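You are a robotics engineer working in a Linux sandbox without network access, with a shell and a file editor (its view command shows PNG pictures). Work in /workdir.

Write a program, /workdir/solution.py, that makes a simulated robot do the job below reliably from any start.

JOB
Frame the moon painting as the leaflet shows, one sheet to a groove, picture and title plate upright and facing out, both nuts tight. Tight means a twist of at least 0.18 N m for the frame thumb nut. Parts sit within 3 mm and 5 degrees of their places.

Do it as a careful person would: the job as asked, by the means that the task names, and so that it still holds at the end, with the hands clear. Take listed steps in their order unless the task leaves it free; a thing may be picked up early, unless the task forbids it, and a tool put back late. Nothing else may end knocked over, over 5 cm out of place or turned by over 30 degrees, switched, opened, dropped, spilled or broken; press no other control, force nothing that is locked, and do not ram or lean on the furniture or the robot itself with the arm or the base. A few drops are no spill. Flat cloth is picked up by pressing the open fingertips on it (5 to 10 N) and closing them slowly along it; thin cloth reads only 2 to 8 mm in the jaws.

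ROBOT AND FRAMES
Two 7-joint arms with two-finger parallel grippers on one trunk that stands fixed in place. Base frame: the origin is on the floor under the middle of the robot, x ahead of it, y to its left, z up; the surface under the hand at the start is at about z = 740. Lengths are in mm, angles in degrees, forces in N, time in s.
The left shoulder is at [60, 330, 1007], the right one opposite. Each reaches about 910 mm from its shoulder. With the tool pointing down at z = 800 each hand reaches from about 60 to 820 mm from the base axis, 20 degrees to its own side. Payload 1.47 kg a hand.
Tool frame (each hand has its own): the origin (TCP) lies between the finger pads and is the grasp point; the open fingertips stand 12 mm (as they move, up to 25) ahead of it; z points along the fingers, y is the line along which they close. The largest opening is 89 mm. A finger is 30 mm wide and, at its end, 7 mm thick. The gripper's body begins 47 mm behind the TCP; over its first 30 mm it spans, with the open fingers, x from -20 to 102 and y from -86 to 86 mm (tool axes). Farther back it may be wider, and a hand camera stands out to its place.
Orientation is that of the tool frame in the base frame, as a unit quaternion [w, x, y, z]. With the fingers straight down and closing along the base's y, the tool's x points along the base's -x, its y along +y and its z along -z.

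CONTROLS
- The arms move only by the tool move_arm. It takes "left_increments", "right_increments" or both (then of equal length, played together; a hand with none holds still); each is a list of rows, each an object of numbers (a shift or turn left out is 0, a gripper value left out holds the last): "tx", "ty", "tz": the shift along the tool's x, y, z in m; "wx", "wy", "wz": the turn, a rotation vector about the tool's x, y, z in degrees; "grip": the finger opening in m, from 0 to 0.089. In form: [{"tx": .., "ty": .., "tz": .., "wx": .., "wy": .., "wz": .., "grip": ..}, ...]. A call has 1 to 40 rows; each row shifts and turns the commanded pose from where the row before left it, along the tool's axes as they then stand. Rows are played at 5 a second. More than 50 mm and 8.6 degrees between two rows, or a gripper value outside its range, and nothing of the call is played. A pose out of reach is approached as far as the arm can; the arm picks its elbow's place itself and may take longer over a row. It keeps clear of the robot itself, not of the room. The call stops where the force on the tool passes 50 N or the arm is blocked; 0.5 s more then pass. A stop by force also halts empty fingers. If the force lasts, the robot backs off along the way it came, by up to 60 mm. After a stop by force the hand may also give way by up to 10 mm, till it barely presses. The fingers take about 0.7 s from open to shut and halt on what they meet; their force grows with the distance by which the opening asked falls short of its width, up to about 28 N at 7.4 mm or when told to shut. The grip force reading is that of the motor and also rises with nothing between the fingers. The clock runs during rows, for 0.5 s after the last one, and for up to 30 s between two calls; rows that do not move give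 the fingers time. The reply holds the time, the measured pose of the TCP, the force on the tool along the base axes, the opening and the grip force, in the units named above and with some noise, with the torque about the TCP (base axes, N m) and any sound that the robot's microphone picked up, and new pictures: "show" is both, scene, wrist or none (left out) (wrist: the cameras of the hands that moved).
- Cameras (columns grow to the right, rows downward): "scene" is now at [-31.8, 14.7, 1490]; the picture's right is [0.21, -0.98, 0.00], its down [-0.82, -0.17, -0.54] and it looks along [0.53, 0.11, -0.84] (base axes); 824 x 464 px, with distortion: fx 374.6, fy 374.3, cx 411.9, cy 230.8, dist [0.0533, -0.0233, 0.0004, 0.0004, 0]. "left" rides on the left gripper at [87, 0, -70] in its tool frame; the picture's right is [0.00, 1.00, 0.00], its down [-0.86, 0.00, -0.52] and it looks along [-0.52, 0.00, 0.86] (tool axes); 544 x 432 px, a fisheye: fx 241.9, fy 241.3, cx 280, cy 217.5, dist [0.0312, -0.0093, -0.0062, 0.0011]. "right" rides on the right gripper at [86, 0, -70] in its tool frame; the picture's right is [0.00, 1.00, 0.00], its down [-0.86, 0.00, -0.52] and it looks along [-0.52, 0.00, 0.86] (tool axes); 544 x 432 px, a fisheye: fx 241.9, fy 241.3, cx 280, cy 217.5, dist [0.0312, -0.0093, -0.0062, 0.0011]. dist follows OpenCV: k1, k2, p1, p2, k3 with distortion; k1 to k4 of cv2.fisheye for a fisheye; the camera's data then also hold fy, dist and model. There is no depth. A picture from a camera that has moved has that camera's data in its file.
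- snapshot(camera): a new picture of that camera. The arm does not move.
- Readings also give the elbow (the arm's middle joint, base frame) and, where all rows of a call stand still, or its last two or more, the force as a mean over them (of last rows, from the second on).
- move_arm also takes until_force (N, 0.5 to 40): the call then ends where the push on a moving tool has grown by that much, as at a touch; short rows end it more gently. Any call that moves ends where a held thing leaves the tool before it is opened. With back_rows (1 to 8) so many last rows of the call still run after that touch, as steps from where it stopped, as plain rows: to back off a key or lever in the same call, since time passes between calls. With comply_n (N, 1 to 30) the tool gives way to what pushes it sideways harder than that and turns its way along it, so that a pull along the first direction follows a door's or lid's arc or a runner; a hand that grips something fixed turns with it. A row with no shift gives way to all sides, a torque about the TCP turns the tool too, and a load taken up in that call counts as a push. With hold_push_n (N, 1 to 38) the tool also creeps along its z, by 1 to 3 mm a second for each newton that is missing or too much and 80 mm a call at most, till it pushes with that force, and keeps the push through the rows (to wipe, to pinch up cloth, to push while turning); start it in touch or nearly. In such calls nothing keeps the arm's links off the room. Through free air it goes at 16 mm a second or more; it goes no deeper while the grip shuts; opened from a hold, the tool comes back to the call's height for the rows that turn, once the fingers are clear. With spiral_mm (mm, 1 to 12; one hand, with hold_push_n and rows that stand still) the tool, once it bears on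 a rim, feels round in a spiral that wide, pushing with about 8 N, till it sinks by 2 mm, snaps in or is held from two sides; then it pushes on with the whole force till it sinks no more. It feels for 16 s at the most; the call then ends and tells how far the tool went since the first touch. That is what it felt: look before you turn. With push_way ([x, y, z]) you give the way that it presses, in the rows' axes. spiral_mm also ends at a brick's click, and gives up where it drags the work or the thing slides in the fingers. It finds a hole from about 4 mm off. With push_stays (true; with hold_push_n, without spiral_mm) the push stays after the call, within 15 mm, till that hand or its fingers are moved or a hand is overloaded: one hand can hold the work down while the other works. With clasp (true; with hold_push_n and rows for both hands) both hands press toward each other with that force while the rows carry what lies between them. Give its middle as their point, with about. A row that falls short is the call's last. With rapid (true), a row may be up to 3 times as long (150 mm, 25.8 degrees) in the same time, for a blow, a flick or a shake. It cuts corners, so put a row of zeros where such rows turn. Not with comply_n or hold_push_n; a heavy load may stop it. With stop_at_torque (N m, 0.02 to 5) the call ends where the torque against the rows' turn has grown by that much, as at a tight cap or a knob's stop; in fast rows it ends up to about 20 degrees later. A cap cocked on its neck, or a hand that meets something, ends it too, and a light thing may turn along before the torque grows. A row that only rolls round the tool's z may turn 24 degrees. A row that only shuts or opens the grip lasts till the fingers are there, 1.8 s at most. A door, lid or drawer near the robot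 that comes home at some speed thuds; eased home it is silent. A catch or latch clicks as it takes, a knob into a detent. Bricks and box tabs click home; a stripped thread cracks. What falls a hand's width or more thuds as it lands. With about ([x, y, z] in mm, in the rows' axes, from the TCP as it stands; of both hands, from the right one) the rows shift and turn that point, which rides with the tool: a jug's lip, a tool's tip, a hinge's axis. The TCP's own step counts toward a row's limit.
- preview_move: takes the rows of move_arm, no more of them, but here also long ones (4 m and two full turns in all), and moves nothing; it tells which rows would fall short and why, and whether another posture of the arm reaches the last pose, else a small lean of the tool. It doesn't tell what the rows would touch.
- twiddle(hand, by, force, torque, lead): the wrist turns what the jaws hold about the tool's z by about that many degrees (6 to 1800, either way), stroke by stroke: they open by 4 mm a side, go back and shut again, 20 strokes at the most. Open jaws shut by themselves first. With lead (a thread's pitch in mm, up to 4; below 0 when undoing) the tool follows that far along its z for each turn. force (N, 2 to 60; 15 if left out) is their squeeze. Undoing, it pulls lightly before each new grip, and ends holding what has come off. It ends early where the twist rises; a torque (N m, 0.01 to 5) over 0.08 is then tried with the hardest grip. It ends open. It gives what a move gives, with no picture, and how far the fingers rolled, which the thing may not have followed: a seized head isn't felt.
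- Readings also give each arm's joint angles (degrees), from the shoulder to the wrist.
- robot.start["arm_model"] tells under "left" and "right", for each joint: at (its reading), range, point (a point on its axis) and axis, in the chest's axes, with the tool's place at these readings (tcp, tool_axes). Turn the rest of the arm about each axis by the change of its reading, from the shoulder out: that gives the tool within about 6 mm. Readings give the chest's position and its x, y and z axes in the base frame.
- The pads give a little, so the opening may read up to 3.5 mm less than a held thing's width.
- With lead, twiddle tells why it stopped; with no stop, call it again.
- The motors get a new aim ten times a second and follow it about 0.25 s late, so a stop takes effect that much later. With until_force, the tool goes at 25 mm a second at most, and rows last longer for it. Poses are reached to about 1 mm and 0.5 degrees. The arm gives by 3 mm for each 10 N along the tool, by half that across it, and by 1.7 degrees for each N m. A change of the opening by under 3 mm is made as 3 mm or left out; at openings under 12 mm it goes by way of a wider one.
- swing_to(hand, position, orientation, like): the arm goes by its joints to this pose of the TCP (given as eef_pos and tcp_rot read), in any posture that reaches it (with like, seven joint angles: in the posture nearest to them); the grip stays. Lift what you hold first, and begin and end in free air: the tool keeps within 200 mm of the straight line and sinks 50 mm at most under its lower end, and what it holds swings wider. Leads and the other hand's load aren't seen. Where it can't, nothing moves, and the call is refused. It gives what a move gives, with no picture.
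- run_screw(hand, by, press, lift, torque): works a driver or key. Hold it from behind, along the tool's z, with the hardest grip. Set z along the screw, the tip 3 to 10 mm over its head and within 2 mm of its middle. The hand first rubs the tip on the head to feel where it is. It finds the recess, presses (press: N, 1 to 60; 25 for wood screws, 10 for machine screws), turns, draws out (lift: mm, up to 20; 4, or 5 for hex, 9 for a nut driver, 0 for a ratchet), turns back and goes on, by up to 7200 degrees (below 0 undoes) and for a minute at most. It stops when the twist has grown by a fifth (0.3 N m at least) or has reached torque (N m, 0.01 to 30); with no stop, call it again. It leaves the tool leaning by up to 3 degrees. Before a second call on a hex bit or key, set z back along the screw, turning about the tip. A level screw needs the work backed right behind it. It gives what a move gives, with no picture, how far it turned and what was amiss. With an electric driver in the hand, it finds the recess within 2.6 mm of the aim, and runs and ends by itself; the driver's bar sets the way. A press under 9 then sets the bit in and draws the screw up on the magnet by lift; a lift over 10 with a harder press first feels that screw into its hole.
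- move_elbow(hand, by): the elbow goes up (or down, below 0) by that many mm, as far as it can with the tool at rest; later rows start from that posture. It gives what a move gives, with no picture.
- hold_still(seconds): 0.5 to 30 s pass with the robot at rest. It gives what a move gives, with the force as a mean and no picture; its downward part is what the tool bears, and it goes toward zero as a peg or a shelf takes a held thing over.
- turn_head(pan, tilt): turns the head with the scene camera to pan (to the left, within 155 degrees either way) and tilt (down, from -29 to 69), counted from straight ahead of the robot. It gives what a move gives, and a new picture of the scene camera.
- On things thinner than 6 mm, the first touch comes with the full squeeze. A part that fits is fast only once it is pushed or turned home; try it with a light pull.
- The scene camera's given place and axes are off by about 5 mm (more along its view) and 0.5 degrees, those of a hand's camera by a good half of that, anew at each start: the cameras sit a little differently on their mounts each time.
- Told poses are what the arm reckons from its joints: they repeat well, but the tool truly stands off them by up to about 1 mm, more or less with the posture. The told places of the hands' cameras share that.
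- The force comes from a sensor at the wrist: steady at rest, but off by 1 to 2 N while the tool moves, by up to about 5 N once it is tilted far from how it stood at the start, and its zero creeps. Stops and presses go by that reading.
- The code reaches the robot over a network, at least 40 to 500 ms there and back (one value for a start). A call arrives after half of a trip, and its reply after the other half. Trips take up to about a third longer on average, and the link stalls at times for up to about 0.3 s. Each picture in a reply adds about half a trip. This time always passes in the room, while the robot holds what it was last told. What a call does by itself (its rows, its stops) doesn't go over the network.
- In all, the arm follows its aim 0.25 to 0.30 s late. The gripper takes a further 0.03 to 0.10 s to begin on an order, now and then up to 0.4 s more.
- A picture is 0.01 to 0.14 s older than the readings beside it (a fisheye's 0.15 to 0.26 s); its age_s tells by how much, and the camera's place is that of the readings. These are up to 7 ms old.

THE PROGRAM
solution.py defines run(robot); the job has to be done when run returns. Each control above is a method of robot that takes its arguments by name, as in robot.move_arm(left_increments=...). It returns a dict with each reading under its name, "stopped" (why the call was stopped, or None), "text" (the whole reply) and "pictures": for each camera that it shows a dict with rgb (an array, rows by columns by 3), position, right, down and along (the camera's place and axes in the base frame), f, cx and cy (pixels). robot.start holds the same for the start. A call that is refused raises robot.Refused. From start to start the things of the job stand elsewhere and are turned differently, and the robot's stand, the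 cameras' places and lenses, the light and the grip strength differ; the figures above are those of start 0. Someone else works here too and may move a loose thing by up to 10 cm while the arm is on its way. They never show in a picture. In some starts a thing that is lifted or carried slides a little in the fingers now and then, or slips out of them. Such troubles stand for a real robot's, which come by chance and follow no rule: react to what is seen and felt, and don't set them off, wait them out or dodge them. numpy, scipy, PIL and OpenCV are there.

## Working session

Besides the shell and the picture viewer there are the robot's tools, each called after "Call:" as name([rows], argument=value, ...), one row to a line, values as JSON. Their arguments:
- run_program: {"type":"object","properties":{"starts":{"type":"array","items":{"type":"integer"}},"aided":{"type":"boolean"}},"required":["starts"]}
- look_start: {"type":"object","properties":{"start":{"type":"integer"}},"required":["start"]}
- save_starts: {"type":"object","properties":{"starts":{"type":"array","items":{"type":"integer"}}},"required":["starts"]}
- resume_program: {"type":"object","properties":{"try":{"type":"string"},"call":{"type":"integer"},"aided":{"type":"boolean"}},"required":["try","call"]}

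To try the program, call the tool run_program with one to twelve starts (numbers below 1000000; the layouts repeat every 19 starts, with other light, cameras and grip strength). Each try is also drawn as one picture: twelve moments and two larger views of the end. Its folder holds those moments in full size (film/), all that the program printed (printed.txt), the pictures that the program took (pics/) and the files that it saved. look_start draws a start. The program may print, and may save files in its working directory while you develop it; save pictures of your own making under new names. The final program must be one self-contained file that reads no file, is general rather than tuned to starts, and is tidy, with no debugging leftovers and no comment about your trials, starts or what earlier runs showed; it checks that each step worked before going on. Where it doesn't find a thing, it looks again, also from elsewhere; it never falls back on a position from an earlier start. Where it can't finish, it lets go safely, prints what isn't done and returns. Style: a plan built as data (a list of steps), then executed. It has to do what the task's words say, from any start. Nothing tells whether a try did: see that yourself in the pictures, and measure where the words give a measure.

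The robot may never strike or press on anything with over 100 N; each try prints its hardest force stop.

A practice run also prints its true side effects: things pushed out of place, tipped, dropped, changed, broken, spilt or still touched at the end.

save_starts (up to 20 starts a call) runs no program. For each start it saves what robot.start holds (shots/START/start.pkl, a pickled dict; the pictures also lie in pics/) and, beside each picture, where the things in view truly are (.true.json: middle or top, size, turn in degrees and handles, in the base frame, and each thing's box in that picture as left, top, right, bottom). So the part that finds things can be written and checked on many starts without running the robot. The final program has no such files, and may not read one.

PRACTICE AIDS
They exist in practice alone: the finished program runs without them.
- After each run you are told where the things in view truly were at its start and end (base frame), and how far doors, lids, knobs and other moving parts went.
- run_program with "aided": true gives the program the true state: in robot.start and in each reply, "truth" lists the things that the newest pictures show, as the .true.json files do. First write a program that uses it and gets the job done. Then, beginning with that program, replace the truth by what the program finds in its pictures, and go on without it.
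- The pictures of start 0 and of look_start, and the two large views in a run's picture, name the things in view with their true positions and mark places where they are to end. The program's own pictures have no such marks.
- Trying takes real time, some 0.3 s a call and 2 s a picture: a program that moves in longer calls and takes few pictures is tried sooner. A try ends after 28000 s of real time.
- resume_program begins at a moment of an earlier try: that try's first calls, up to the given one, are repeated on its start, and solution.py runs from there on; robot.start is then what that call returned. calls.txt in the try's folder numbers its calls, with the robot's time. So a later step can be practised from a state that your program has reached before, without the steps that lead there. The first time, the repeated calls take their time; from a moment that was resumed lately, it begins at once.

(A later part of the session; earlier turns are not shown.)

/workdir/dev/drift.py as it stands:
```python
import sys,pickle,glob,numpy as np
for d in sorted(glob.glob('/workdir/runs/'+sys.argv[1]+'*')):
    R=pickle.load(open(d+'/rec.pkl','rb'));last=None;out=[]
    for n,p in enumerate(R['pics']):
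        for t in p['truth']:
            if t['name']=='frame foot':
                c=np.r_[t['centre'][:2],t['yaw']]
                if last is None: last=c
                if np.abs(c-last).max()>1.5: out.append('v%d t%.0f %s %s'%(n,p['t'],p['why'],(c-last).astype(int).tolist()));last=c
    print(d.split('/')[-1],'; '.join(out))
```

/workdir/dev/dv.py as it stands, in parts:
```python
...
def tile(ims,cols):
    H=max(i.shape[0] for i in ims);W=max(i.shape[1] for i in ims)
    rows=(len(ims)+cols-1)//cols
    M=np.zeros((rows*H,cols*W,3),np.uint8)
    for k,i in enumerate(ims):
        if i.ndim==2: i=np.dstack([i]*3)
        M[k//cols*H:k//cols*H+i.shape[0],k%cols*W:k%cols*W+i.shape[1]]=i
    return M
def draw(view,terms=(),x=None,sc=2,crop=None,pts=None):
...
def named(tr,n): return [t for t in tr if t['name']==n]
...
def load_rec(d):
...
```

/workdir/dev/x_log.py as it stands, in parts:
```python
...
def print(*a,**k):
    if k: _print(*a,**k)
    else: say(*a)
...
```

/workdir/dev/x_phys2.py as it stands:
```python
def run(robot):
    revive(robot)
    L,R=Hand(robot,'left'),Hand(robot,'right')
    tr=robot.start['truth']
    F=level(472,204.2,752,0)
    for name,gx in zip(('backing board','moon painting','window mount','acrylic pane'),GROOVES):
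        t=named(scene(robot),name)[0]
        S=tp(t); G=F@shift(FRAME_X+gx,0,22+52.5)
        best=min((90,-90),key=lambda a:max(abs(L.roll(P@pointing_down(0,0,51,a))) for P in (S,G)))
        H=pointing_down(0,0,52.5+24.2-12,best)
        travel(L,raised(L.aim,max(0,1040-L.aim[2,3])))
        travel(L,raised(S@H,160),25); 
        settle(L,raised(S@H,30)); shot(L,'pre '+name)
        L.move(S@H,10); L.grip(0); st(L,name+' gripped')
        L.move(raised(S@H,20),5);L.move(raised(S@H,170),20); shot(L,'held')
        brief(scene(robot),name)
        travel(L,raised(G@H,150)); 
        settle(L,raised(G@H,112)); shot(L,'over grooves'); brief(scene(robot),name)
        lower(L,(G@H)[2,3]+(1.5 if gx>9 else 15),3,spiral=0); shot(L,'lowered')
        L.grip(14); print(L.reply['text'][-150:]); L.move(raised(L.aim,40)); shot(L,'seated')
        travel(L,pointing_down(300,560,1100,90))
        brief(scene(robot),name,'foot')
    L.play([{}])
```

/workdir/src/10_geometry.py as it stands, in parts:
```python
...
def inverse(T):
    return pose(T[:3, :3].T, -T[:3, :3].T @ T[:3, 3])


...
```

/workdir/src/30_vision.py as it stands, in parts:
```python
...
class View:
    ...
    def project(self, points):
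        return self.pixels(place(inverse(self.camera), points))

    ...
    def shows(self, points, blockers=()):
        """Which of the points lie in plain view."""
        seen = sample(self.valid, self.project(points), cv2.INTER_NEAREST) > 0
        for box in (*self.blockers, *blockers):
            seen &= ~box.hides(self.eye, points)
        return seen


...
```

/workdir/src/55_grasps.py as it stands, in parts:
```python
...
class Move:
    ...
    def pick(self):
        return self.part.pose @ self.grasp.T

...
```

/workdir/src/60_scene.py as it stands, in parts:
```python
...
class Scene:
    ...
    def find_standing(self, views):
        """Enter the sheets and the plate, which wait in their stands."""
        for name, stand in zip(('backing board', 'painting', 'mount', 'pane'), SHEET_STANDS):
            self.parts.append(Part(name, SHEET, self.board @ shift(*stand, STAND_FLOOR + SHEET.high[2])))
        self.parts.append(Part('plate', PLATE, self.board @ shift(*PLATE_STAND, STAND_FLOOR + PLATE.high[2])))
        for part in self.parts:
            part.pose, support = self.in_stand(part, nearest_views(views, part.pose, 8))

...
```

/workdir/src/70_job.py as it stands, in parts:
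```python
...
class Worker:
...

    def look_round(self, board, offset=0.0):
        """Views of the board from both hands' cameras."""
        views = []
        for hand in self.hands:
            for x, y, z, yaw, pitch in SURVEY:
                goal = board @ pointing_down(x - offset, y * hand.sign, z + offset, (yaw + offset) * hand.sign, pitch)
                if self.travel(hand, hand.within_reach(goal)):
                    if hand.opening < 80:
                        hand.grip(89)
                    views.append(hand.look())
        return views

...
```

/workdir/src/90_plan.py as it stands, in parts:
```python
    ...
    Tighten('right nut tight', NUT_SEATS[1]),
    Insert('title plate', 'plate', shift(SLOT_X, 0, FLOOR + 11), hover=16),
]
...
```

```bash
cd /workdir; python3 dev/drift.py 030; for s in 39 40 42 50; do echo "== $s"; grep -h "left the tool" runs/030_start$s/log.txt | while read l; do n=$(echo "$l" | sed -E 's/^\[([0-9]+)\].*/\1/'); echo "$l" | sed -E 's/ +/ /g' | cut -c1-200; sed -n "$((n-2)),$((n-1))p" runs/030_start$s/all.txt | cut -c1-70; done; done; grep -h END runs/030*/log.txt
```

```text
030_start38 
030_start39 v16 t146 line_up [-3, 3, -2]
030_start40 
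030_start42 v56 t672 check [1, 2, 0]
030_start43 
030_start44 v19 t207 check [2, 1, 1]; v51 t482 check [6, 3, 4]
030_start46 v64 t582 check [12, 3, 8]
030_start50 
030_start53 
030_start54 v77 t945 attempt [1, 2, 0]
== 39
[65] t190 l move 21 p [ 398.9 86.3 1024.7] F [ 0.1 0. -0.3] T [0.0, 0.02, 0.01] op 0.0 elb 1304 stopped in row 8: the held thing left the tool
63 l stay grip 2 [399.3, 86.0, 858.5] [-0.0, -0.0, -174.73] [42.0, -0.
64 l follow move 4 [398.6, 85.6, 889.2] [-0.0, -0.0, -174.73] [42.0, -
== 40
[304] t962 l move 22 p [ 396.8 -171. 1065.3] F [-0.4 0.1 0.3] T [-0.03, -0.03, 0.01] op 0.0 elb 1221 stopped in row 11: the held thing left the tool
302 l stay grip 2 [386.9, -207.5, 872.9] [-0.51, -0.25, 89.19] [94.0, 
303 l follow move 4 [386.6, -207.0, 903.4] [-0.38, -0.0, 89.35] [94.0,
== 42
[241] t871 r move 2 p [260.5 -31.9 777.5] F [-1.1 -0.4 1.6] T [-0.02, -0.11, -0.03] op 0.0 elb 1301 stopped in row 2: the held thing left the tool
239 r follow touch 7 [260.4, -32.4, 772.2] [10.71, -2.65, -15.66] [75.
240 r stay look 1 [260.3, -31.9, 772.3] [10.71, -2.65, -15.66] [75.0, 
== 50
[78] t234 l move 4 p [446.9 542.1 902.3] F [ 0. 0.1 -0.5] T [-0.03, -0.01, -0.01] op 0.0 elb 1301 stopped in row 4: the held thing left the tool
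76 l follow touch 7 [447.1, 542.2, 872.3] [0.13, 0.13, -90.97] [-36.0,
77 l stay grip 2 [446.9, 542.0, 872.2] [0.13, 0.26, -90.97] [-36.0, 2.
[117] t342 l move 22 p [446.9 544.2 953.6] F [-0.3 0.2 -0.7] T [-0.07, -0.01, 0.01] op 0.0 elb 1300 stopped in row 3: the held thing left the tool
115 l stay grip 2 [446.5, 544.1, 872.6] [-7.91, -7.78, -90.48] [-22.0,
116 l follow move 4 [447.0, 543.7, 903.3] [-7.91, -7.78, -90.48] [-22.
[300] END real 1416 cpu 52 pics 83
[147] END real 545 cpu 32 pics 44
[496] END real 1337 cpu 108 pics 185
[536] END real 1993 cpu 47 pics 172
[315] END real 1416 cpu 52 pics 85
[486] END real 1758 cpu 248 pics 162
[321] END real 1451 cpu 45 pics 89
[278] END real 869 cpu 54 pics 104
[386] END real 1269 cpu 53 pics 122
[350] END real 1468 cpu 46 pics 88
```

```bash
cd /workdir && cat > /tmp/a.py <<'EOF'
import sys;sys.path.insert(0,'dev')
from dv import *
ims=[]
for s,name in ((39,'moon painting'),(40,'moon painting'),(50,'backing board'),(42,'title plate')):
    R=load_rec('030_start%d'%s);V=R['V'];last=None;pick=None
    for v in V:
        for t in named(v.truth,name):
            k=(tuple(t['centre']),t['tilt'],t['yaw'])
            if last is None or np.abs(np.subtract(k[0],last[0])).max()>6: print(s,v.n,v.why,'t%.0f'%v.t,k,(inverse(R['board'])@np.r_[t['centre'],1])[:3].round())
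            last=k
            if v.why=='look_round' and v.n>20 and v.shows(np.array([t['centre']]))[0]:
                d=np.linalg.norm(v.eye-t['centre'])
                if pick is None or d<pick[0]+3: pick=(d,v,t)
    if pick:
        p=pick[1].project(np.array(pick[2]['centre'],float));x,y=int(np.clip(p[0],130,414)),int(np.clip(p[1],130,302))
        ims.append(draw(pick[1],sc=1.6,crop=(x-130,y-130,x+130,y+130)))
cv2.imwrite('/tmp/a.png',tile(ims,3))
EOF
python3 /tmp/a.py
```

```text
39 0 look_round t19 ((489.0, -178.0, 808.0), 3, -92.0) [ -43. -291.   56.]
39 43 put_down t377 ((489.0, -177.0, 838.0), 1, -91.0) [ -43. -290.   86.]
40 0 look_round t20 ((387.0, -208.0, 808.0), 3, -91.0) [ -43. -291.   56.]
40 103 look_round t970 ((440.0, -207.0, 777.0), 79, -91.0) [  10. -289.   25.]
50 0 look_round t19 ((443.0, 542.0, 808.0), 3, -91.0) [ 56. 289.  57.]
50 36 look_round t354 ((503.0, 540.0, 761.0), 100, -91.0) [116. 288.  10.]
42 0 look_round t22 ((320.0, -80.0, 767.0), 0, -90.0) [-115. -190.   16.]
42 85 line_up t1273 ((434.0, 113.0, 794.0), 0, -90.0) [-1.  3. 43.]
42 93 put_down t1331 ((320.0, -77.0, 798.0), 1, -89.0) [-115. -187.   47.]
42 94 look_round t1357 ((330.0, -76.0, 762.0), 90, -90.0) [-105. -186.   11.]
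```

View /tmp/a.png

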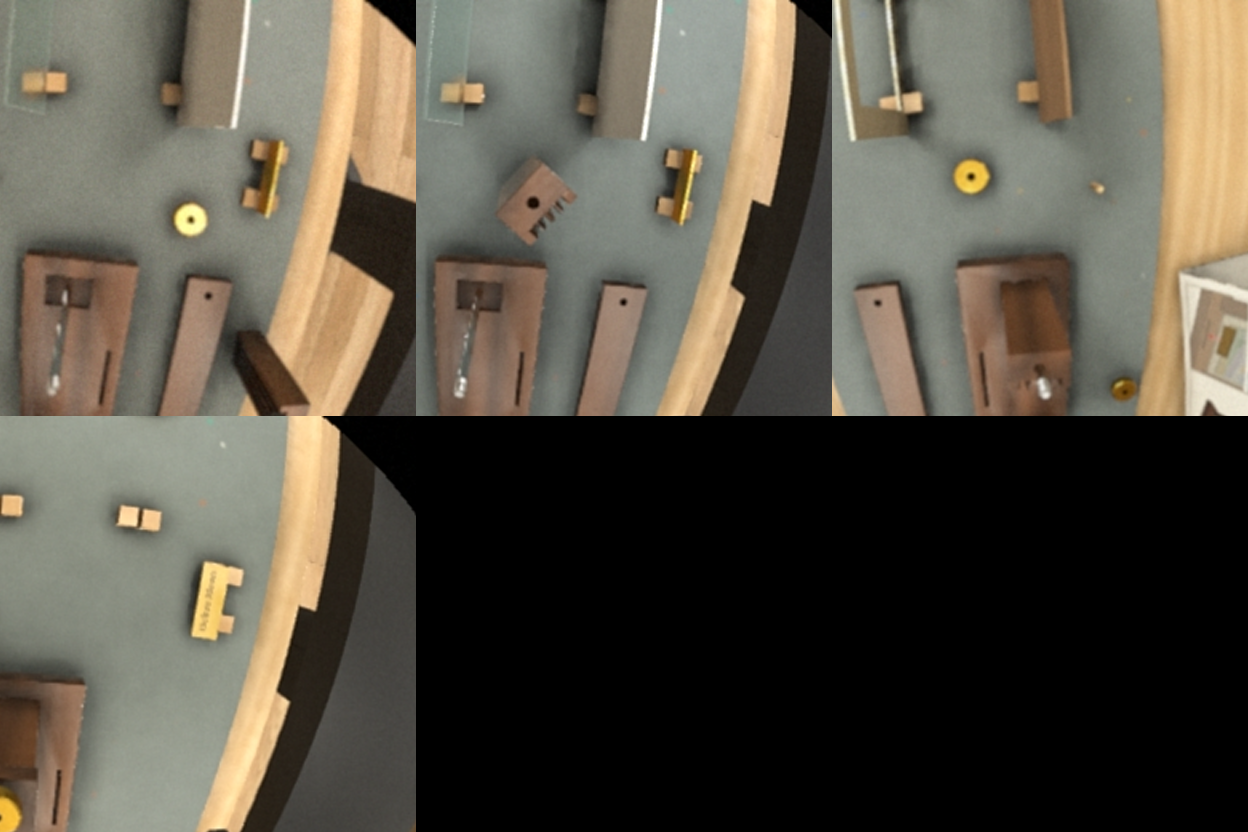

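```bash
cd /workdir && wc -l src/* dev/* 2>/dev/null | tail -40 && cat src/00_head* src/10_geometry* src/20_things* src/25_gripper*
```

```text
    69 src/55_grasps.py
   140 src/60_scene.py
   312 src/70_job.py
   159 src/80_steps.py
    43 src/90_plan.py
     3 dev/build.sh
     5 dev/cal1.pkl
    36 dev/cal1.py
    30 dev/cal2.py
    10 dev/drift.py
    98 dev/dv.py
    25 dev/e1.py
    34 dev/e2.py
    23 dev/e3.py
    21 dev/e4.py
    17 dev/fing.py
    37 dev/geo.py
     3 dev/lg.sh
    60 dev/lib0.py
    17 dev/mont.py
     6 dev/t_board.py
     9 dev/t_cal.py
    10 dev/t_cal2.py
    47 dev/t_col.py
     9 dev/t_leaf.py
     6 dev/t_maps.py
    32 dev/t_model.py
    26 dev/t_parts.py
    40 dev/t_plan.py
    24 dev/t_search.py
    84 dev/x_log.py
    15 dev/x_noise.py
    22 dev/x_phys.py
    23 dev/x_phys2.py
    15 dev/x_phys3.py
    25 dev/x_probe.py
    26 dev/x_steps.py
    22 dev/x_survey.py
    40 dev/xlib.py
  2554 total
"""Frame the moon painting as the leaflet shows."""

import itertools

import cv2
import numpy as np
from scipy import ndimage
from scipy.spatial.transform import Rotation

# ---------------------------------------------------------------- geometry
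# Lengths are in mm and angles in degrees. A pose is a 4 x 4 matrix.

X, Y, Z = np.eye(3)


def vec(*values):
    return np.array(values, float)


def unit(v):
    return v / (np.linalg.norm(v, axis=-1, keepdims=True) + 1e-12)


def pose(axes=None, origin=(0, 0, 0)):
    T = np.eye(4)
    if axes is not None:
        T[:3, :3] = axes
    T[:3, 3] = origin
    return T


def shift(x=0.0, y=0.0, z=0.0):
    return pose(None, (x, y, z))


def turn(axis, degrees):
    return pose(cv2.Rodrigues(np.radians(degrees) * np.asarray(axis, float))[0])


def nudge(step):
    """The pose that shifts by step[:3] and turns by the rotation vector step[3:]."""
    return pose(cv2.Rodrigues(np.radians(np.asarray(step[3:6], float)))[0], step[:3])


def inverse(T):
    return pose(T[:3, :3].T, -T[:3, :3].T @ T[:3, 3])


def place(T, points):
    return np.asarray(points, float) @ T[:3, :3].T + T[:3, 3]


def turn_vector(axes):
    return Rotation.from_matrix(axes[:3, :3]).as_rotvec(degrees=True)


def step_of(T):
    """The shift and the rotation vector of a pose."""
    return np.r_[T[:3, 3], turn_vector(T)]


def quaternion(T):
    return np.roll(Rotation.from_matrix(T[:3, :3]).as_quat(), 1).tolist()


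def distance(S, T):
    return float(np.linalg.norm(S[:3, 3] - T[:3, 3]))


def offset(S, T):
    """The distance as seen from above."""
    return float(np.linalg.norm(S[:2, 3] - T[:2, 3]))


def angle(S, T):
    return float(np.linalg.norm(turn_vector(S[:3, :3].T @ T[:3, :3])))


def wrap(degrees):
    return (degrees + 180) % 360 - 180


def heading(v):
    return np.degrees(np.arctan2(v[..., 1], v[..., 0]))


def tilt(T):
    return np.degrees(np.arccos(np.clip(T[..., 2, 2], -1, 1)))


def level(x, y, z, yaw):
    return shift(x, y, z) @ turn(Z, yaw)


def levelled(T, z=None):
    return level(T[0, 3], T[1, 3], T[2, 3] if z is None else z, heading(T[:3, 0]))


def raised(T, height):
    return shift(z=height) @ T


def ramp(values, none, full):
    return np.clip((values - none) / (full - none), 0, 1)


def grid(*axes):
    return np.stack(np.meshgrid(*axes, indexing='ij'), -1).astype(float)


class Box:
    """A cuboid from low to high in the frame T."""

    def __init__(self, low, high, T=None):
        self.low, self.high = np.minimum(low, high).astype(float), np.maximum(low, high).astype(float)
        self.T = np.eye(4) if T is None else T

    @property
    def middle(self):
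        return self.T @ shift(*(self.low + self.high) / 2)

    @property
    def half(self):
        return (self.high - self.low) / 2

    def at(self, T):
        return Box(self.low, self.high, T @ self.T)

    def grown(self, margin):
        return Box(self.low - margin, self.high + margin, self.T)

    def local(self, points):
        return (points - self.T[:3, 3]) @ self.T[:3, :3]

    def gap(self, points):
        """Distance of each point from the box, below zero inside it."""
        q = self.local(points)
        d = np.maximum(self.low - q, q - self.high)
        return np.linalg.norm(np.maximum(d, 0), axis=-1) + np.minimum(d.max(-1), 0)

    def hides(self, eye, points, slack=1.5):
        """Whether the box lies between the eye and each point."""
        start = self.local(eye)
        ray = self.local(points) - start
        ray = np.where(np.abs(ray) < 1e-9, 1e-9, ray)
        a, b = (self.low - start) / ray, (self.high - start) / ray
        enter, leave = np.minimum(a, b).max(-1), np.maximum(a, b).min(-1)
        return (enter < leave) & (leave > 0) & (enter < 1 - slack / np.linalg.norm(ray, axis=-1))

    def skin(self, spacing):
        """Points all over the box's faces."""
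        counts = np.maximum(2, np.ceil((self.high - self.low) / spacing).astype(int) + 1)
        points = grid(*[np.linspace(a, b, n) for a, b, n in zip(self.low, self.high, counts)]).reshape(-1, 3)
        outer = (np.isclose(points, self.low) | np.isclose(points, self.high)).any(1)
        return place(self.T, points[outer])


def clearance(poses, boxes, obstacles, enough=30.0):
    """For each pose, the least gap between the boxes that ride on it and the obstacles."""
    gaps = np.full(len(poses), enough)
    mine, my_half = np.asarray(poses)[:, None] @ [box.middle for box in boxes], np.array([box.half for box in boxes])
    theirs, their_half = np.array([box.middle for box in obstacles]), np.array([box.half for box in obstacles])
    my_span = (np.abs(mine[..., :3, :3]) * my_half[:, None]).sum(-1)
    their_span = (np.abs(theirs[:, :3, :3]) * their_half[:, None]).sum(-1)
    apart = np.abs(mine[:, :, None, :3, 3] - theirs[:, :3, 3]) - my_span[:, :, None] - their_span
    i, j, k = np.nonzero(apart.max(-1) < enough)
    a, b = mine[i, j, :3, :3].transpose(0, 2, 1), theirs[k, :3, :3].transpose(0, 2, 1)
    across = np.cross(a[:, :, None], b[:, None]).reshape(-1, 9, 3)
    across = np.where(np.linalg.norm(across, axis=2, keepdims=True) > 1e-3, unit(across), Z)
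    ways = np.concatenate([a, b, across], 1)
    gap = (np.abs(ways @ (mine[i, j, :3, 3] - theirs[k, :3, 3])[..., None])
           - np.abs(ways @ a.transpose(0, 2, 1)) @ my_half[j, :, None]
           - np.abs(ways @ b.transpose(0, 2, 1)) @ their_half[k, :, None])
    np.minimum.at(gaps, i, gap.max((1, 2), initial=-np.inf))
    return gaps


# ---------------------------------------------------------------- edge models

class Edges:
    """Points on the edges of a thing, with the edge's direction and the normals of its two faces.

    A point with two normals counts where it lies on the outline, one with a single normal (a rim,
    a mark) wherever its face is seen.
    """

    def __init__(self, rows=()):
        self.rows = np.vstack([np.zeros((0, 12)), *rows])
        self.points = self.rows[:, :3]

    def __add__(self, other):
        return Edges([self.rows, other.rows])

    def at(self, T):
        rows = (self.rows.reshape(-1, 3) @ T[:3, :3].T).reshape(-1, 12)
        rows[:, :3] += T[:3, 3]
        return Edges([rows])

    def where(self, test):
        return Edges([self.rows[test(*self.points.T)]])

    def seen_from(self, eye):
        points, along, first, second = np.split(self.rows, 4, axis=1)
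        sight = unit(eye - points)
        a, b = (first * sight).sum(1), (second * sight).sum(1)
        keep = np.where(second.any(1), (a > 0) != (b > 0), a > 0.2)
        return points[keep], along[keep]


def line(start, end, spacing, first, second=(0, 0, 0), trim=1.5):
    start, end = np.asarray(start, float), np.asarray(end, float)
    length = np.linalg.norm(end - start)
    steps = np.linspace(trim, length - trim, max(2, int(length / spacing))) / length
    rest = np.tile(np.r_[unit(end - start), first, second], (len(steps), 1))
    return Edges([np.c_[start + steps[:, None] * (end - start), rest]])


def rim(x, y, z, half_x, half_y, spacing):
    corners = [vec(x + a * half_x, y + b * half_y, z) for a, b in ((-1, -1), (1, -1), (1, 1), (-1, 1))]
    return sum((line(corners[i - 1], corners[i], spacing, Z) for i in range(4)), Edges())


def circle(x, y, z, radius, count, outline=False):
    """A level circle: a mark on a face, or with outline the edge of a cylinder's end."""
    angles = np.linspace(0, 2 * np.pi, count, endpoint=False)
    out = np.c_[np.cos(angles), np.sin(angles), 0 * angles]
    return Edges([np.c_[vec(x, y, z) + radius * out, np.cross(Z, out), np.tile(Z, (count, 1)), out * outline]])


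def post(x, y, low, high, radius, spacing):
    """The outline of an upright cylinder."""
    out = [turn(Z, yaw)[:3, 0] for yaw in range(0, 360, 15)]
    feet = [vec(x, y, 0) + radius * unit(out[i - 1] + out[i]) for i in range(len(out))]
    return sum((line(foot + low * Z, foot + high * Z, spacing, out[i - 1], out[i]) for i, foot in enumerate(feet)), Edges())


def both_ends(edges):
    """The edges of a thing's top, and the same at its bottom."""
    return edges + edges.at(np.diag([1, 1, -1, 1]))


def box_edges(box, spacing):
    edges, ends = Edges(), (box.low, box.high)
    for i in range(3):
        j, k = (i + 1) % 3, (i + 2) % 3
        if box.high[i] - box.low[i] < 4:
            continue
        for a, b in itertools.product((0, 1), repeat=2):
            start, end = box.low.copy(), box.high.copy()
            start[j] = end[j] = ends[a][j]
            start[k] = end[k] = ends[b][k]
            edges += line(start, end, spacing, np.eye(3)[j] * (2 * a - 1), np.eye(3)[k] * (2 * b - 1))
    return edges.at(box.T)


class Shape(Box):
    """A kind of thing: its box, the edges that pictures show of it, and a few points on its outline."""

    def __init__(self, box, edges, outline=None):
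        super().__init__(box.low, box.high, box.T)
        self.edges, self.outline = edges, outline or box_edges(box, box.half.sum() / 5)


def centred(*size):
    return Box(-vec(*size) / 2, vec(*size) / 2)


# ---------------------------------------------------------------- the things of the job
# The board's frame lies in the middle of its top, x away from the robot and z up. The foot's and the
# leaflet's lie on their bases, with the same axes. The other parts have theirs in their middles.

TABLE_HEIGHT = 740.0
BOARD = Shape(Box((-160, -400, -12), (160, 400, 0)), rim(0, 0, 0, 160, 400, 12))
SHEET_STANDS = ((60, 290), (-45, -290), (-45, 290), (60, -290))
PLATE_STAND, STAND_FLOOR = (-115, -190), 4.0
FIXTURES = ([Box((x - 13, y - 52, 0), (x + 13, y + 52, 12)) for x, y in SHEET_STANDS]
            + [Box((-12, -27, 0), (12, 27, 11), shift(*PLATE_STAND))]
            + [Box((102, y - 3, 0), (108, y + 3, 22)) for y in (170, -170)])
LEAFLET = Shape(Box((0, -210, 0), (3, 210, 297), turn(Y, 27)), None)

FOOT_ON_BOARD, FOOT_TOP, SIDE_TOP = shift(30), 21.5, 128.0
FRAME_X, ROD_Y, ROD_TOP, POCKET_Y = 8.0, 83.8, 153.0, 81.8
SLOT_X, FLOOR = -32.1, 16.0                         # pockets and slot have their floor at the same height
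GROOVES = (9.75, 3.25, -3.25, -9.75)                # from the back of the frame to its front
FOOT = Shape(Box((-45, -110, 0), (45, 110, FOOT_TOP)),
             rim(0, 0, FOOT_TOP, 44.85, 109.9, 4) + rim(SLOT_X, 0, FOOT_TOP, 1.75, 31.25, 4).where(lambda x, y, z: abs(y) < 31))
FRAME_EDGES = sum((post(FRAME_X, y, 80, ROD_TOP, 2.5, 3) for y in (ROD_Y, -ROD_Y)), FOOT.edges)
RODS = [Box((FRAME_X - 3, y - 3, FLOOR), (FRAME_X + 3, y + 3, ROD_TOP)) for y in (ROD_Y, -ROD_Y)]

# A side has its grooves toward +x and their mouths at +z. The sheets and the plate face toward -x.
SIDE = Shape(centred(25, 36, 112), both_ends(circle(-2, 0, 56, 3.5, 16))
             + box_edges(centred(25, 36, 112), 3).where(lambda x, y, z: (x < 12) | (abs(y) > 13)))
SHEET = Shape(centred(2, 148, 105), box_edges(centred(2, 148, 105), 5))
RAIL = Shape(centred(40, 196, 14),
             both_ends(rim(0, 0, 7, 19.9, 97.9, 4) + circle(0, ROD_Y, 7, 2.9, 16) + circle(0, -ROD_Y, 7, 2.9, 16)))
NUT = Shape(centred(26, 26, 14), both_ends(circle(0, 0, 7, 12.5, 32) + circle(0, 0, 7, 2.45, 12)),
            both_ends(circle(0, 0, 7, 13, 14, outline=True)))
PLATE = Shape(centred(2, 60, 22), box_edges(centred(2, 60, 22), 2))


# ---------------------------------------------------------------- the gripper

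GRIPPER_BODY = [Box((-31, -56, -150), (31, 56, -47)),           # the housing
                Box((-59, -20, -140), (-25, 20, -76)),          # the cable's plug
                Box((25, -24, -115), (111, 24, -62)),           # the camera
                Box((-50, -50, -205), (50, 50, -110)),          # the wrist
                Box((-105, -105, -300), (105, 105, -205))]      # wherever the forearm may join it


def tip_reach(opening):
    """How far the fingertips stand ahead of the TCP."""
    return float(np.interp(opening, (0, 20, 36, 50, 70, 89), (24.2, 25.2, 24.8, 23.0, 18.7, 12.6)))


def finger_boxes(opening):
    """Boxes round both fingers and their links, in the tool's frame."""
    half, tip = opening / 2, tip_reach(opening)
    knuckle = min(half + 52, 87)
    boxes = []
    for side in (1, -1):
        boxes.append(Box((-15, side * half, tip - 44), (15, side * (half + 7.5), tip)))
        boxes.append(Box((-9, side * half, tip - 44), (9, side * (half + 14), tip - 9)))
        boxes.append(Box((-12, side * half, -47), (12, side * (half + 27), tip - 33)))
        boxes.append(Box((-12, side * min(half, 22), -77), (12, side * knuckle, -30)))
    return boxes


def gripper_boxes(opening):
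    return GRIPPER_BODY + finger_boxes(opening)
```

```bash
cd /workdir && cat src/50_hand* src/55_grasps*
```

```text
# ---------------------------------------------------------------- moving a hand

DOWN = turn(Y, 180)                 # fingers down, the hand's camera toward the robot


class Trouble(Exception):
    """A step did not go as planned."""


class Slipped(Trouble):
    """The held thing has left the fingers."""


def pointing_down(x, y, z, yaw, pitch=0.0):
    """A pose of the tool. Pitch leans it over to its camera's side."""
    return level(x, y, z, yaw) @ turn(Y, -pitch) @ DOWN


def twist(T):
    """The yaw that a tool, or each of them, would have if it were set upright by the shortest way."""
    x, z = T[..., :3, 0], T[..., :3, 2]
    return heading(-x - x[..., 2:] / (1.000001 - z[..., 2:]) * z)


def lean(T):
    """The rotation vector that leans an upright tool over to this one."""
    return unit(np.cross(-Z, T[:3, 2])) * tilt(T @ DOWN)


def between(S, T, step=40.0, extra_twist=0.0):
    """Poses along the straight way from S to T, the last being T."""
    first, last = (np.r_[P[:3, 3], lean(P)] for P in (S, T))
    by = wrap(twist(T) - twist(S)) + extra_twist
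    count = int(max(distance(S, T) / step, (abs(by) + np.linalg.norm(last[3:] - first[3:])) / 7.5)) + 1
    return [nudge(first + s * (last - first)) @ turn(Z, twist(S) + s * by) @ DOWN for s in np.arange(1, count + 1) / count]


def rows_through(start, poses):
    rows = []
    for T in poses:
        values = step_of(inverse(start) @ T) / (1000, 1000, 1000, 1, 1, 1)
        rows.append({key: float(value) for key, value in zip(('tx', 'ty', 'tz', 'wx', 'wy', 'wz'), values)})
        start = T
    return rows


class Hand:
    """One arm with its gripper and camera."""

    ARM_LENGTH, WRIST_BEHIND, WRIST_OFFSET = 649.0, 247.0, 76.0

    def __init__(self, robot, name):
        self.robot, self.name, self.reply = robot, name, robot.start
        self.sign = 1 if name == 'left' else -1
        self.mount = Mount(self.pose, robot.start['pictures'][name])
        self.shoulder = vec(*robot.start['chest position']) + robot.start['arm_model'][name]['point'][0]
        self.rest = shift(*self.shoulder) @ pointing_down(220, 240 * self.sign, 90, 130 * self.sign)
        self.aim, self.trust = self.pose, 1     # the commanded pose, and the number of readings it rests on

    def reading(self, key):
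        return np.array(self.reply[f'{self.name}_{key}'], float)

    @property
    def pose(self):
        w, x, y, z = self.reading('tcp_rot')
        return pose(Rotation.from_quat([x, y, z, w]).as_matrix(), self.reading('eef_pos'))

    @property
    def opening(self):
        return float(self.reading('opening'))

    @property
    def wrench(self):
        return np.r_[self.reading('contact_force'), self.reading('wrist_torque')]

    # What the arm can reach

    def spare_reach(self, T):
        """By how much the arm is longer than it needs to be for this pose, or for each of these."""
        T = np.asarray(T)
        way = T[..., :3, 2]
        to_wrist = T[..., :3, 3] - self.WRIST_BEHIND * way - self.shoulder
        across = unit(to_wrist - (to_wrist * way).sum(-1, keepdims=True) * way)
        return self.ARM_LENGTH - np.linalg.norm(to_wrist - self.WRIST_OFFSET * across, axis=-1)

    def within_reach(self, T, spare=15.0):
        """The pose, drawn toward the shoulder as far as need be."""
        inward = unit((self.shoulder - T[:3, 3]) * (1, 1, 0))
        poses = [shift(*inward * back) @ T for back in range(0, 500, 5)]
        return poses[int(np.argmax(self.spare_reach(poses) > spare))]

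    def bearing(self, T):
        return heading(T[..., :3, 3] - self.shoulder)

    def roll(self, T):
        """About where the last joint stands at this pose, or at each of these."""
        return (self.sign * (twist(T) - self.bearing(T))) % 360 - 180

    def effort(self, poses):
        """How awkward each pose is for this arm; infinite where it is out of the question."""
        spare, roll, leaning = self.spare_reach(poses), np.abs(self.roll(poses)), tilt(poses @ DOWN)
        effort = 3 * ramp(spare, 70, 10) - spare / 400 + 3 * ramp(roll, 110, 175) + (leaning / 25) ** 2
        return np.where((spare > 10) & (roll < 175) & (leaning < 53), effort, np.inf)

    def winding(self, S, T, roll=None):
        """The whole turn to add on the way from S to T so that the last joint stays in its range."""
        roll = self.roll(S) if roll is None else roll + wrap(self.roll(S) - roll)
        by = self.sign * (self.roll(T) - roll) + wrap(self.bearing(T) - self.bearing(S))
        return 360 * round((by - wrap(twist(T) - twist(S))) / 360)

    @property
    def last_joint(self):
        return self.reading('joint angles')[6]

    def reaches(self, *legs):
        """Whether the robot says that it can go along these lists of poses from where it is."""
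        poses = [leg[i] for leg in legs for i in np.unique(np.linspace(len(leg) - 1, 0, 40 // len(legs)).astype(int))]
        try:
            reply = self.robot.preview_move(**{f'{self.name}_increments': rows_through(self.aim, poses)})
        except self.robot.Refused:
            return False
        return 'fall short' not in reply['text']

    def can_visit(self, stops):
        """Whether the arm can go to these poses one after the other."""
        starts, rolls = [self.pose, *stops[:-1]], [self.last_joint] + [None] * len(stops)
        return self.reaches(*[between(S, T, 80, self.winding(S, T, roll)) for S, T, roll in zip(starts, stops, rolls)])

    # Moves

    def call(self, control, **arguments):
        """One call to the robot. Gives why it stopped, or ''."""
        try:
            self.reply = getattr(self.robot, control)(**arguments)
        except self.robot.Refused as refusal:
            raise Trouble(f'the {self.name} arm refused a move: {refusal}') from None
        self.aim, self.trust = self.pose, 1
        stopped = self.reply['stopped'] or ''
        if 'left the tool' in stopped:
            raise Slipped(f'it slipped out of the {self.name} hand')
        return stopped

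    def play(self, rows, **options):
        return self.call('move_arm', **{f'{self.name}_increments': rows}, **options)

    def stay(self, rows, **options):
        """Play rows that leave the commanded pose as it is."""
        known = self.aim, self.trust
        if not self.play(rows, **options):
            self.aim, self.trust = known

    def look(self):
        self.stay([{}], show='wrist')
        return View(self.reply['pictures'][self.name], self.mount, self.opening)

    def grip(self, opening):
        self.stay([{'grip': opening / 1000}, {}])

    def follow(self, poses, **options):
        """Pass through the poses. True if a touch (until_force) ended the move."""
        for first in range(0, len(poses), 40):
            start, trust, part = self.aim, self.trust, poses[first:first + 40]
            stopped = self.play(rows_through(start, part), **options)
            if "on the row's line" in stopped:
                near, way = min(part, key=lambda T: distance(T, self.pose)), unit((part[-1] - start)[:3, 3])
                self.aim, self.trust = shift(*way * (way @ (self.pose - near)[:3, 3])) @ near, trust
            if 'as much as was asked' in stopped:
                return True
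            if stopped or distance(self.pose, part[-1]) > 12 or angle(self.pose, part[-1]) > 4:
                raise Trouble(f'the {self.name} hand did not get to its pose {stopped}'.strip())
            if distance(self.pose, part[-1]) < 2.5 and angle(self.pose, part[-1]) < 1:
                self.trust = min(trust + 1, 6)
                self.aim = part[-1] @ nudge(step_of(inverse(part[-1]) @ self.pose) / self.trust)
        return False

    def move(self, T, step=40.0):
        self.follow(between(self.aim, T, step))

    def settle(self, T):
        """Go exactly to a pose nearby. The arm falls short along its last way, so that way is straight down."""
        self.follow(between(self.aim, raised(T, 8), 15) + [raised(T, 4), T])

    def touch(self, T, force, step=2.5):
        """Go toward T until something pushes back with the force. True if it did."""
        return self.follow(between(self.aim, T, step), until_force=force)

    def press(self, force, **options):
        """Sink straight down until the tool bears with the force."""
        self.play([{}] * 3, hold_push_n=force, push_way=list(-self.pose[2, :3]), **options)

    def ways(self, goal, boxes, obstacles, passed):
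        """Clear ways to the goal for the boxes on the tool: up, across and down.

        On a long way across they also keep clear of the passed boxes.
        """
        start = self.aim
        ends = clearance([start, goal], boxes, obstacles)
        lowest, extra = max(start[2, 3], goal[2, 3]), self.winding(start, goal, self.last_joint)
        far = np.hypot(*(goal - start)[:2, 3]) > 40 or angle(start, goal) > 20 or extra
        for room, slant in itertools.product((25, 14, 6), (0, 0.7)):
            for rise in range(0, 300, 20):
                up, down = (self.within_reach(shift(*(lowest + rise - T[2, 3]) * (Z - slant * T[:3, 2] * (1, 1, 0))) @ T, 6)
                            for T in (start, goal))
                checks = ((between(start, up, 10), obstacles, min(ends[0] - 1, room)),
                          (between(up, down, 15, extra), obstacles + passed * bool(far), room if far else min(*ends - 1, room)),
                          (between(down, goal, 10), obstacles, min(ends[1] - 1, room)))
                if all(clearance(poses, boxes, others).min() >= need for poses, others, need in checks):
                    yield between(start, up, 20), between(up, down, 35, extra), between(down, goal, 20)
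                    break

    def travel(self, goal, obstacles, passed=(), load=()):
        """Go to the goal clear of the obstacles. False, with no move made, if there is no way."""
        for legs in self.ways(goal, gripper_boxes(self.opening) + list(load), obstacles, list(passed)):
            if self.reaches(*legs):
                self.follow([T for leg in legs for T in leg])
                return True
        return False


# ---------------------------------------------------------------- ways to hold the parts

class Grasp:
    """The tool's pose in a part's frame, the part's width there and the opening to come with."""

    def __init__(self, T, width, opening, pitch, cost):
        self.T, self.width, self.opening, self.pitch, self.cost = T, width, opening, pitch, cost


def grasps(shape, widths, heights, pitches, bites, gaps=(12, 5)):
    """All grasps across the widths (by yaw) whose fingertips pass a point of the shape's axis by a bite.

    Of the heights, bites and gaps the first are the best.
    """
    found, ranked = [], (enumerate(options) for options in (heights, bites, gaps))
    for (yaw, width), pitch, (i, height), (j, bite), (k, gap) in itertools.product(widths.items(), pitches, *ranked):
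        T = pointing_down(0, 0, height, yaw, pitch) @ shift(z=bite - tip_reach(width))
        if clearance([T], GRIPPER_BODY, [shape])[0] > 6:
            cost = 0.7 * i + 0.7 * j + k + 1.5 * (width < max(widths.values()))
            found.append(Grasp(T, width, width + 2 * gap, pitch, cost))
    return found


GRASPS = {SIDE: grasps(SIDE, {0: 36, 180: 36, 90: 25, 270: 25}, (34, 16, -2), range(-120, 121, 15), (8, 0)),
          SHEET: grasps(SHEET, {90: 2, 270: 2}, (52.5,), range(-30, 31, 10), (12,), (13,)),
          RAIL: grasps(RAIL, {90: 40, 270: 40}, (0,), range(-20, 21, 10), (4.5, 2, 0)),
          NUT: grasps(NUT, dict.fromkeys(range(0, 360, 15), 26), (0,), range(-45, 46, 15), (4.5, 1.5, -1.5), (10, 5)),
          PLATE: grasps(PLATE, {0: 60}, (18.8,), (30, 35), (15,), (10,))}


STANDOFF = 65.0                     # the TCP's height over a part when the hand stops to look at it


def lowest(shape, T):
    return (T[..., 2, :3] @ shape.outline.points.T).min(-1) + T[..., 2, 3]


def highest(shape, T):
    return (T[..., 2, :3] @ shape.outline.points.T).max(-1) + T[..., 2, 3]


def backed_off(T, by):
    """The tool, or each of them, drawn back upward in the plane of its fingers."""
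    T = T.copy()
    T[..., :3, 3] += unit(Z - T[..., 2:3, 1] * T[..., :3, 1]) * np.asarray(by)[..., None]
    return T


class Move:
    """A part to be taken by a hand in a grasp and put at a goal, after hovering over it."""

    def __init__(self, part, hand, grasp, goal, hover):
        self.part, self.hand, self.grasp, self.goal, self.hover = part, hand, grasp, goal, hover

    @property
    def pick(self):
        return self.part.pose @ self.grasp.T

    @property
    def standoff(self):
        """How far above the grasp the hand stops to look at the part."""
        return highest(self.part.shape, self.part.pose) - self.pick[2, 3] + STANDOFF

    @property
    def stops(self):
        over, end = backed_off(self.pick, self.standoff), self.goal @ self.grasp.T
        return [over, self.pick, raised(end, self.hover), end]
```

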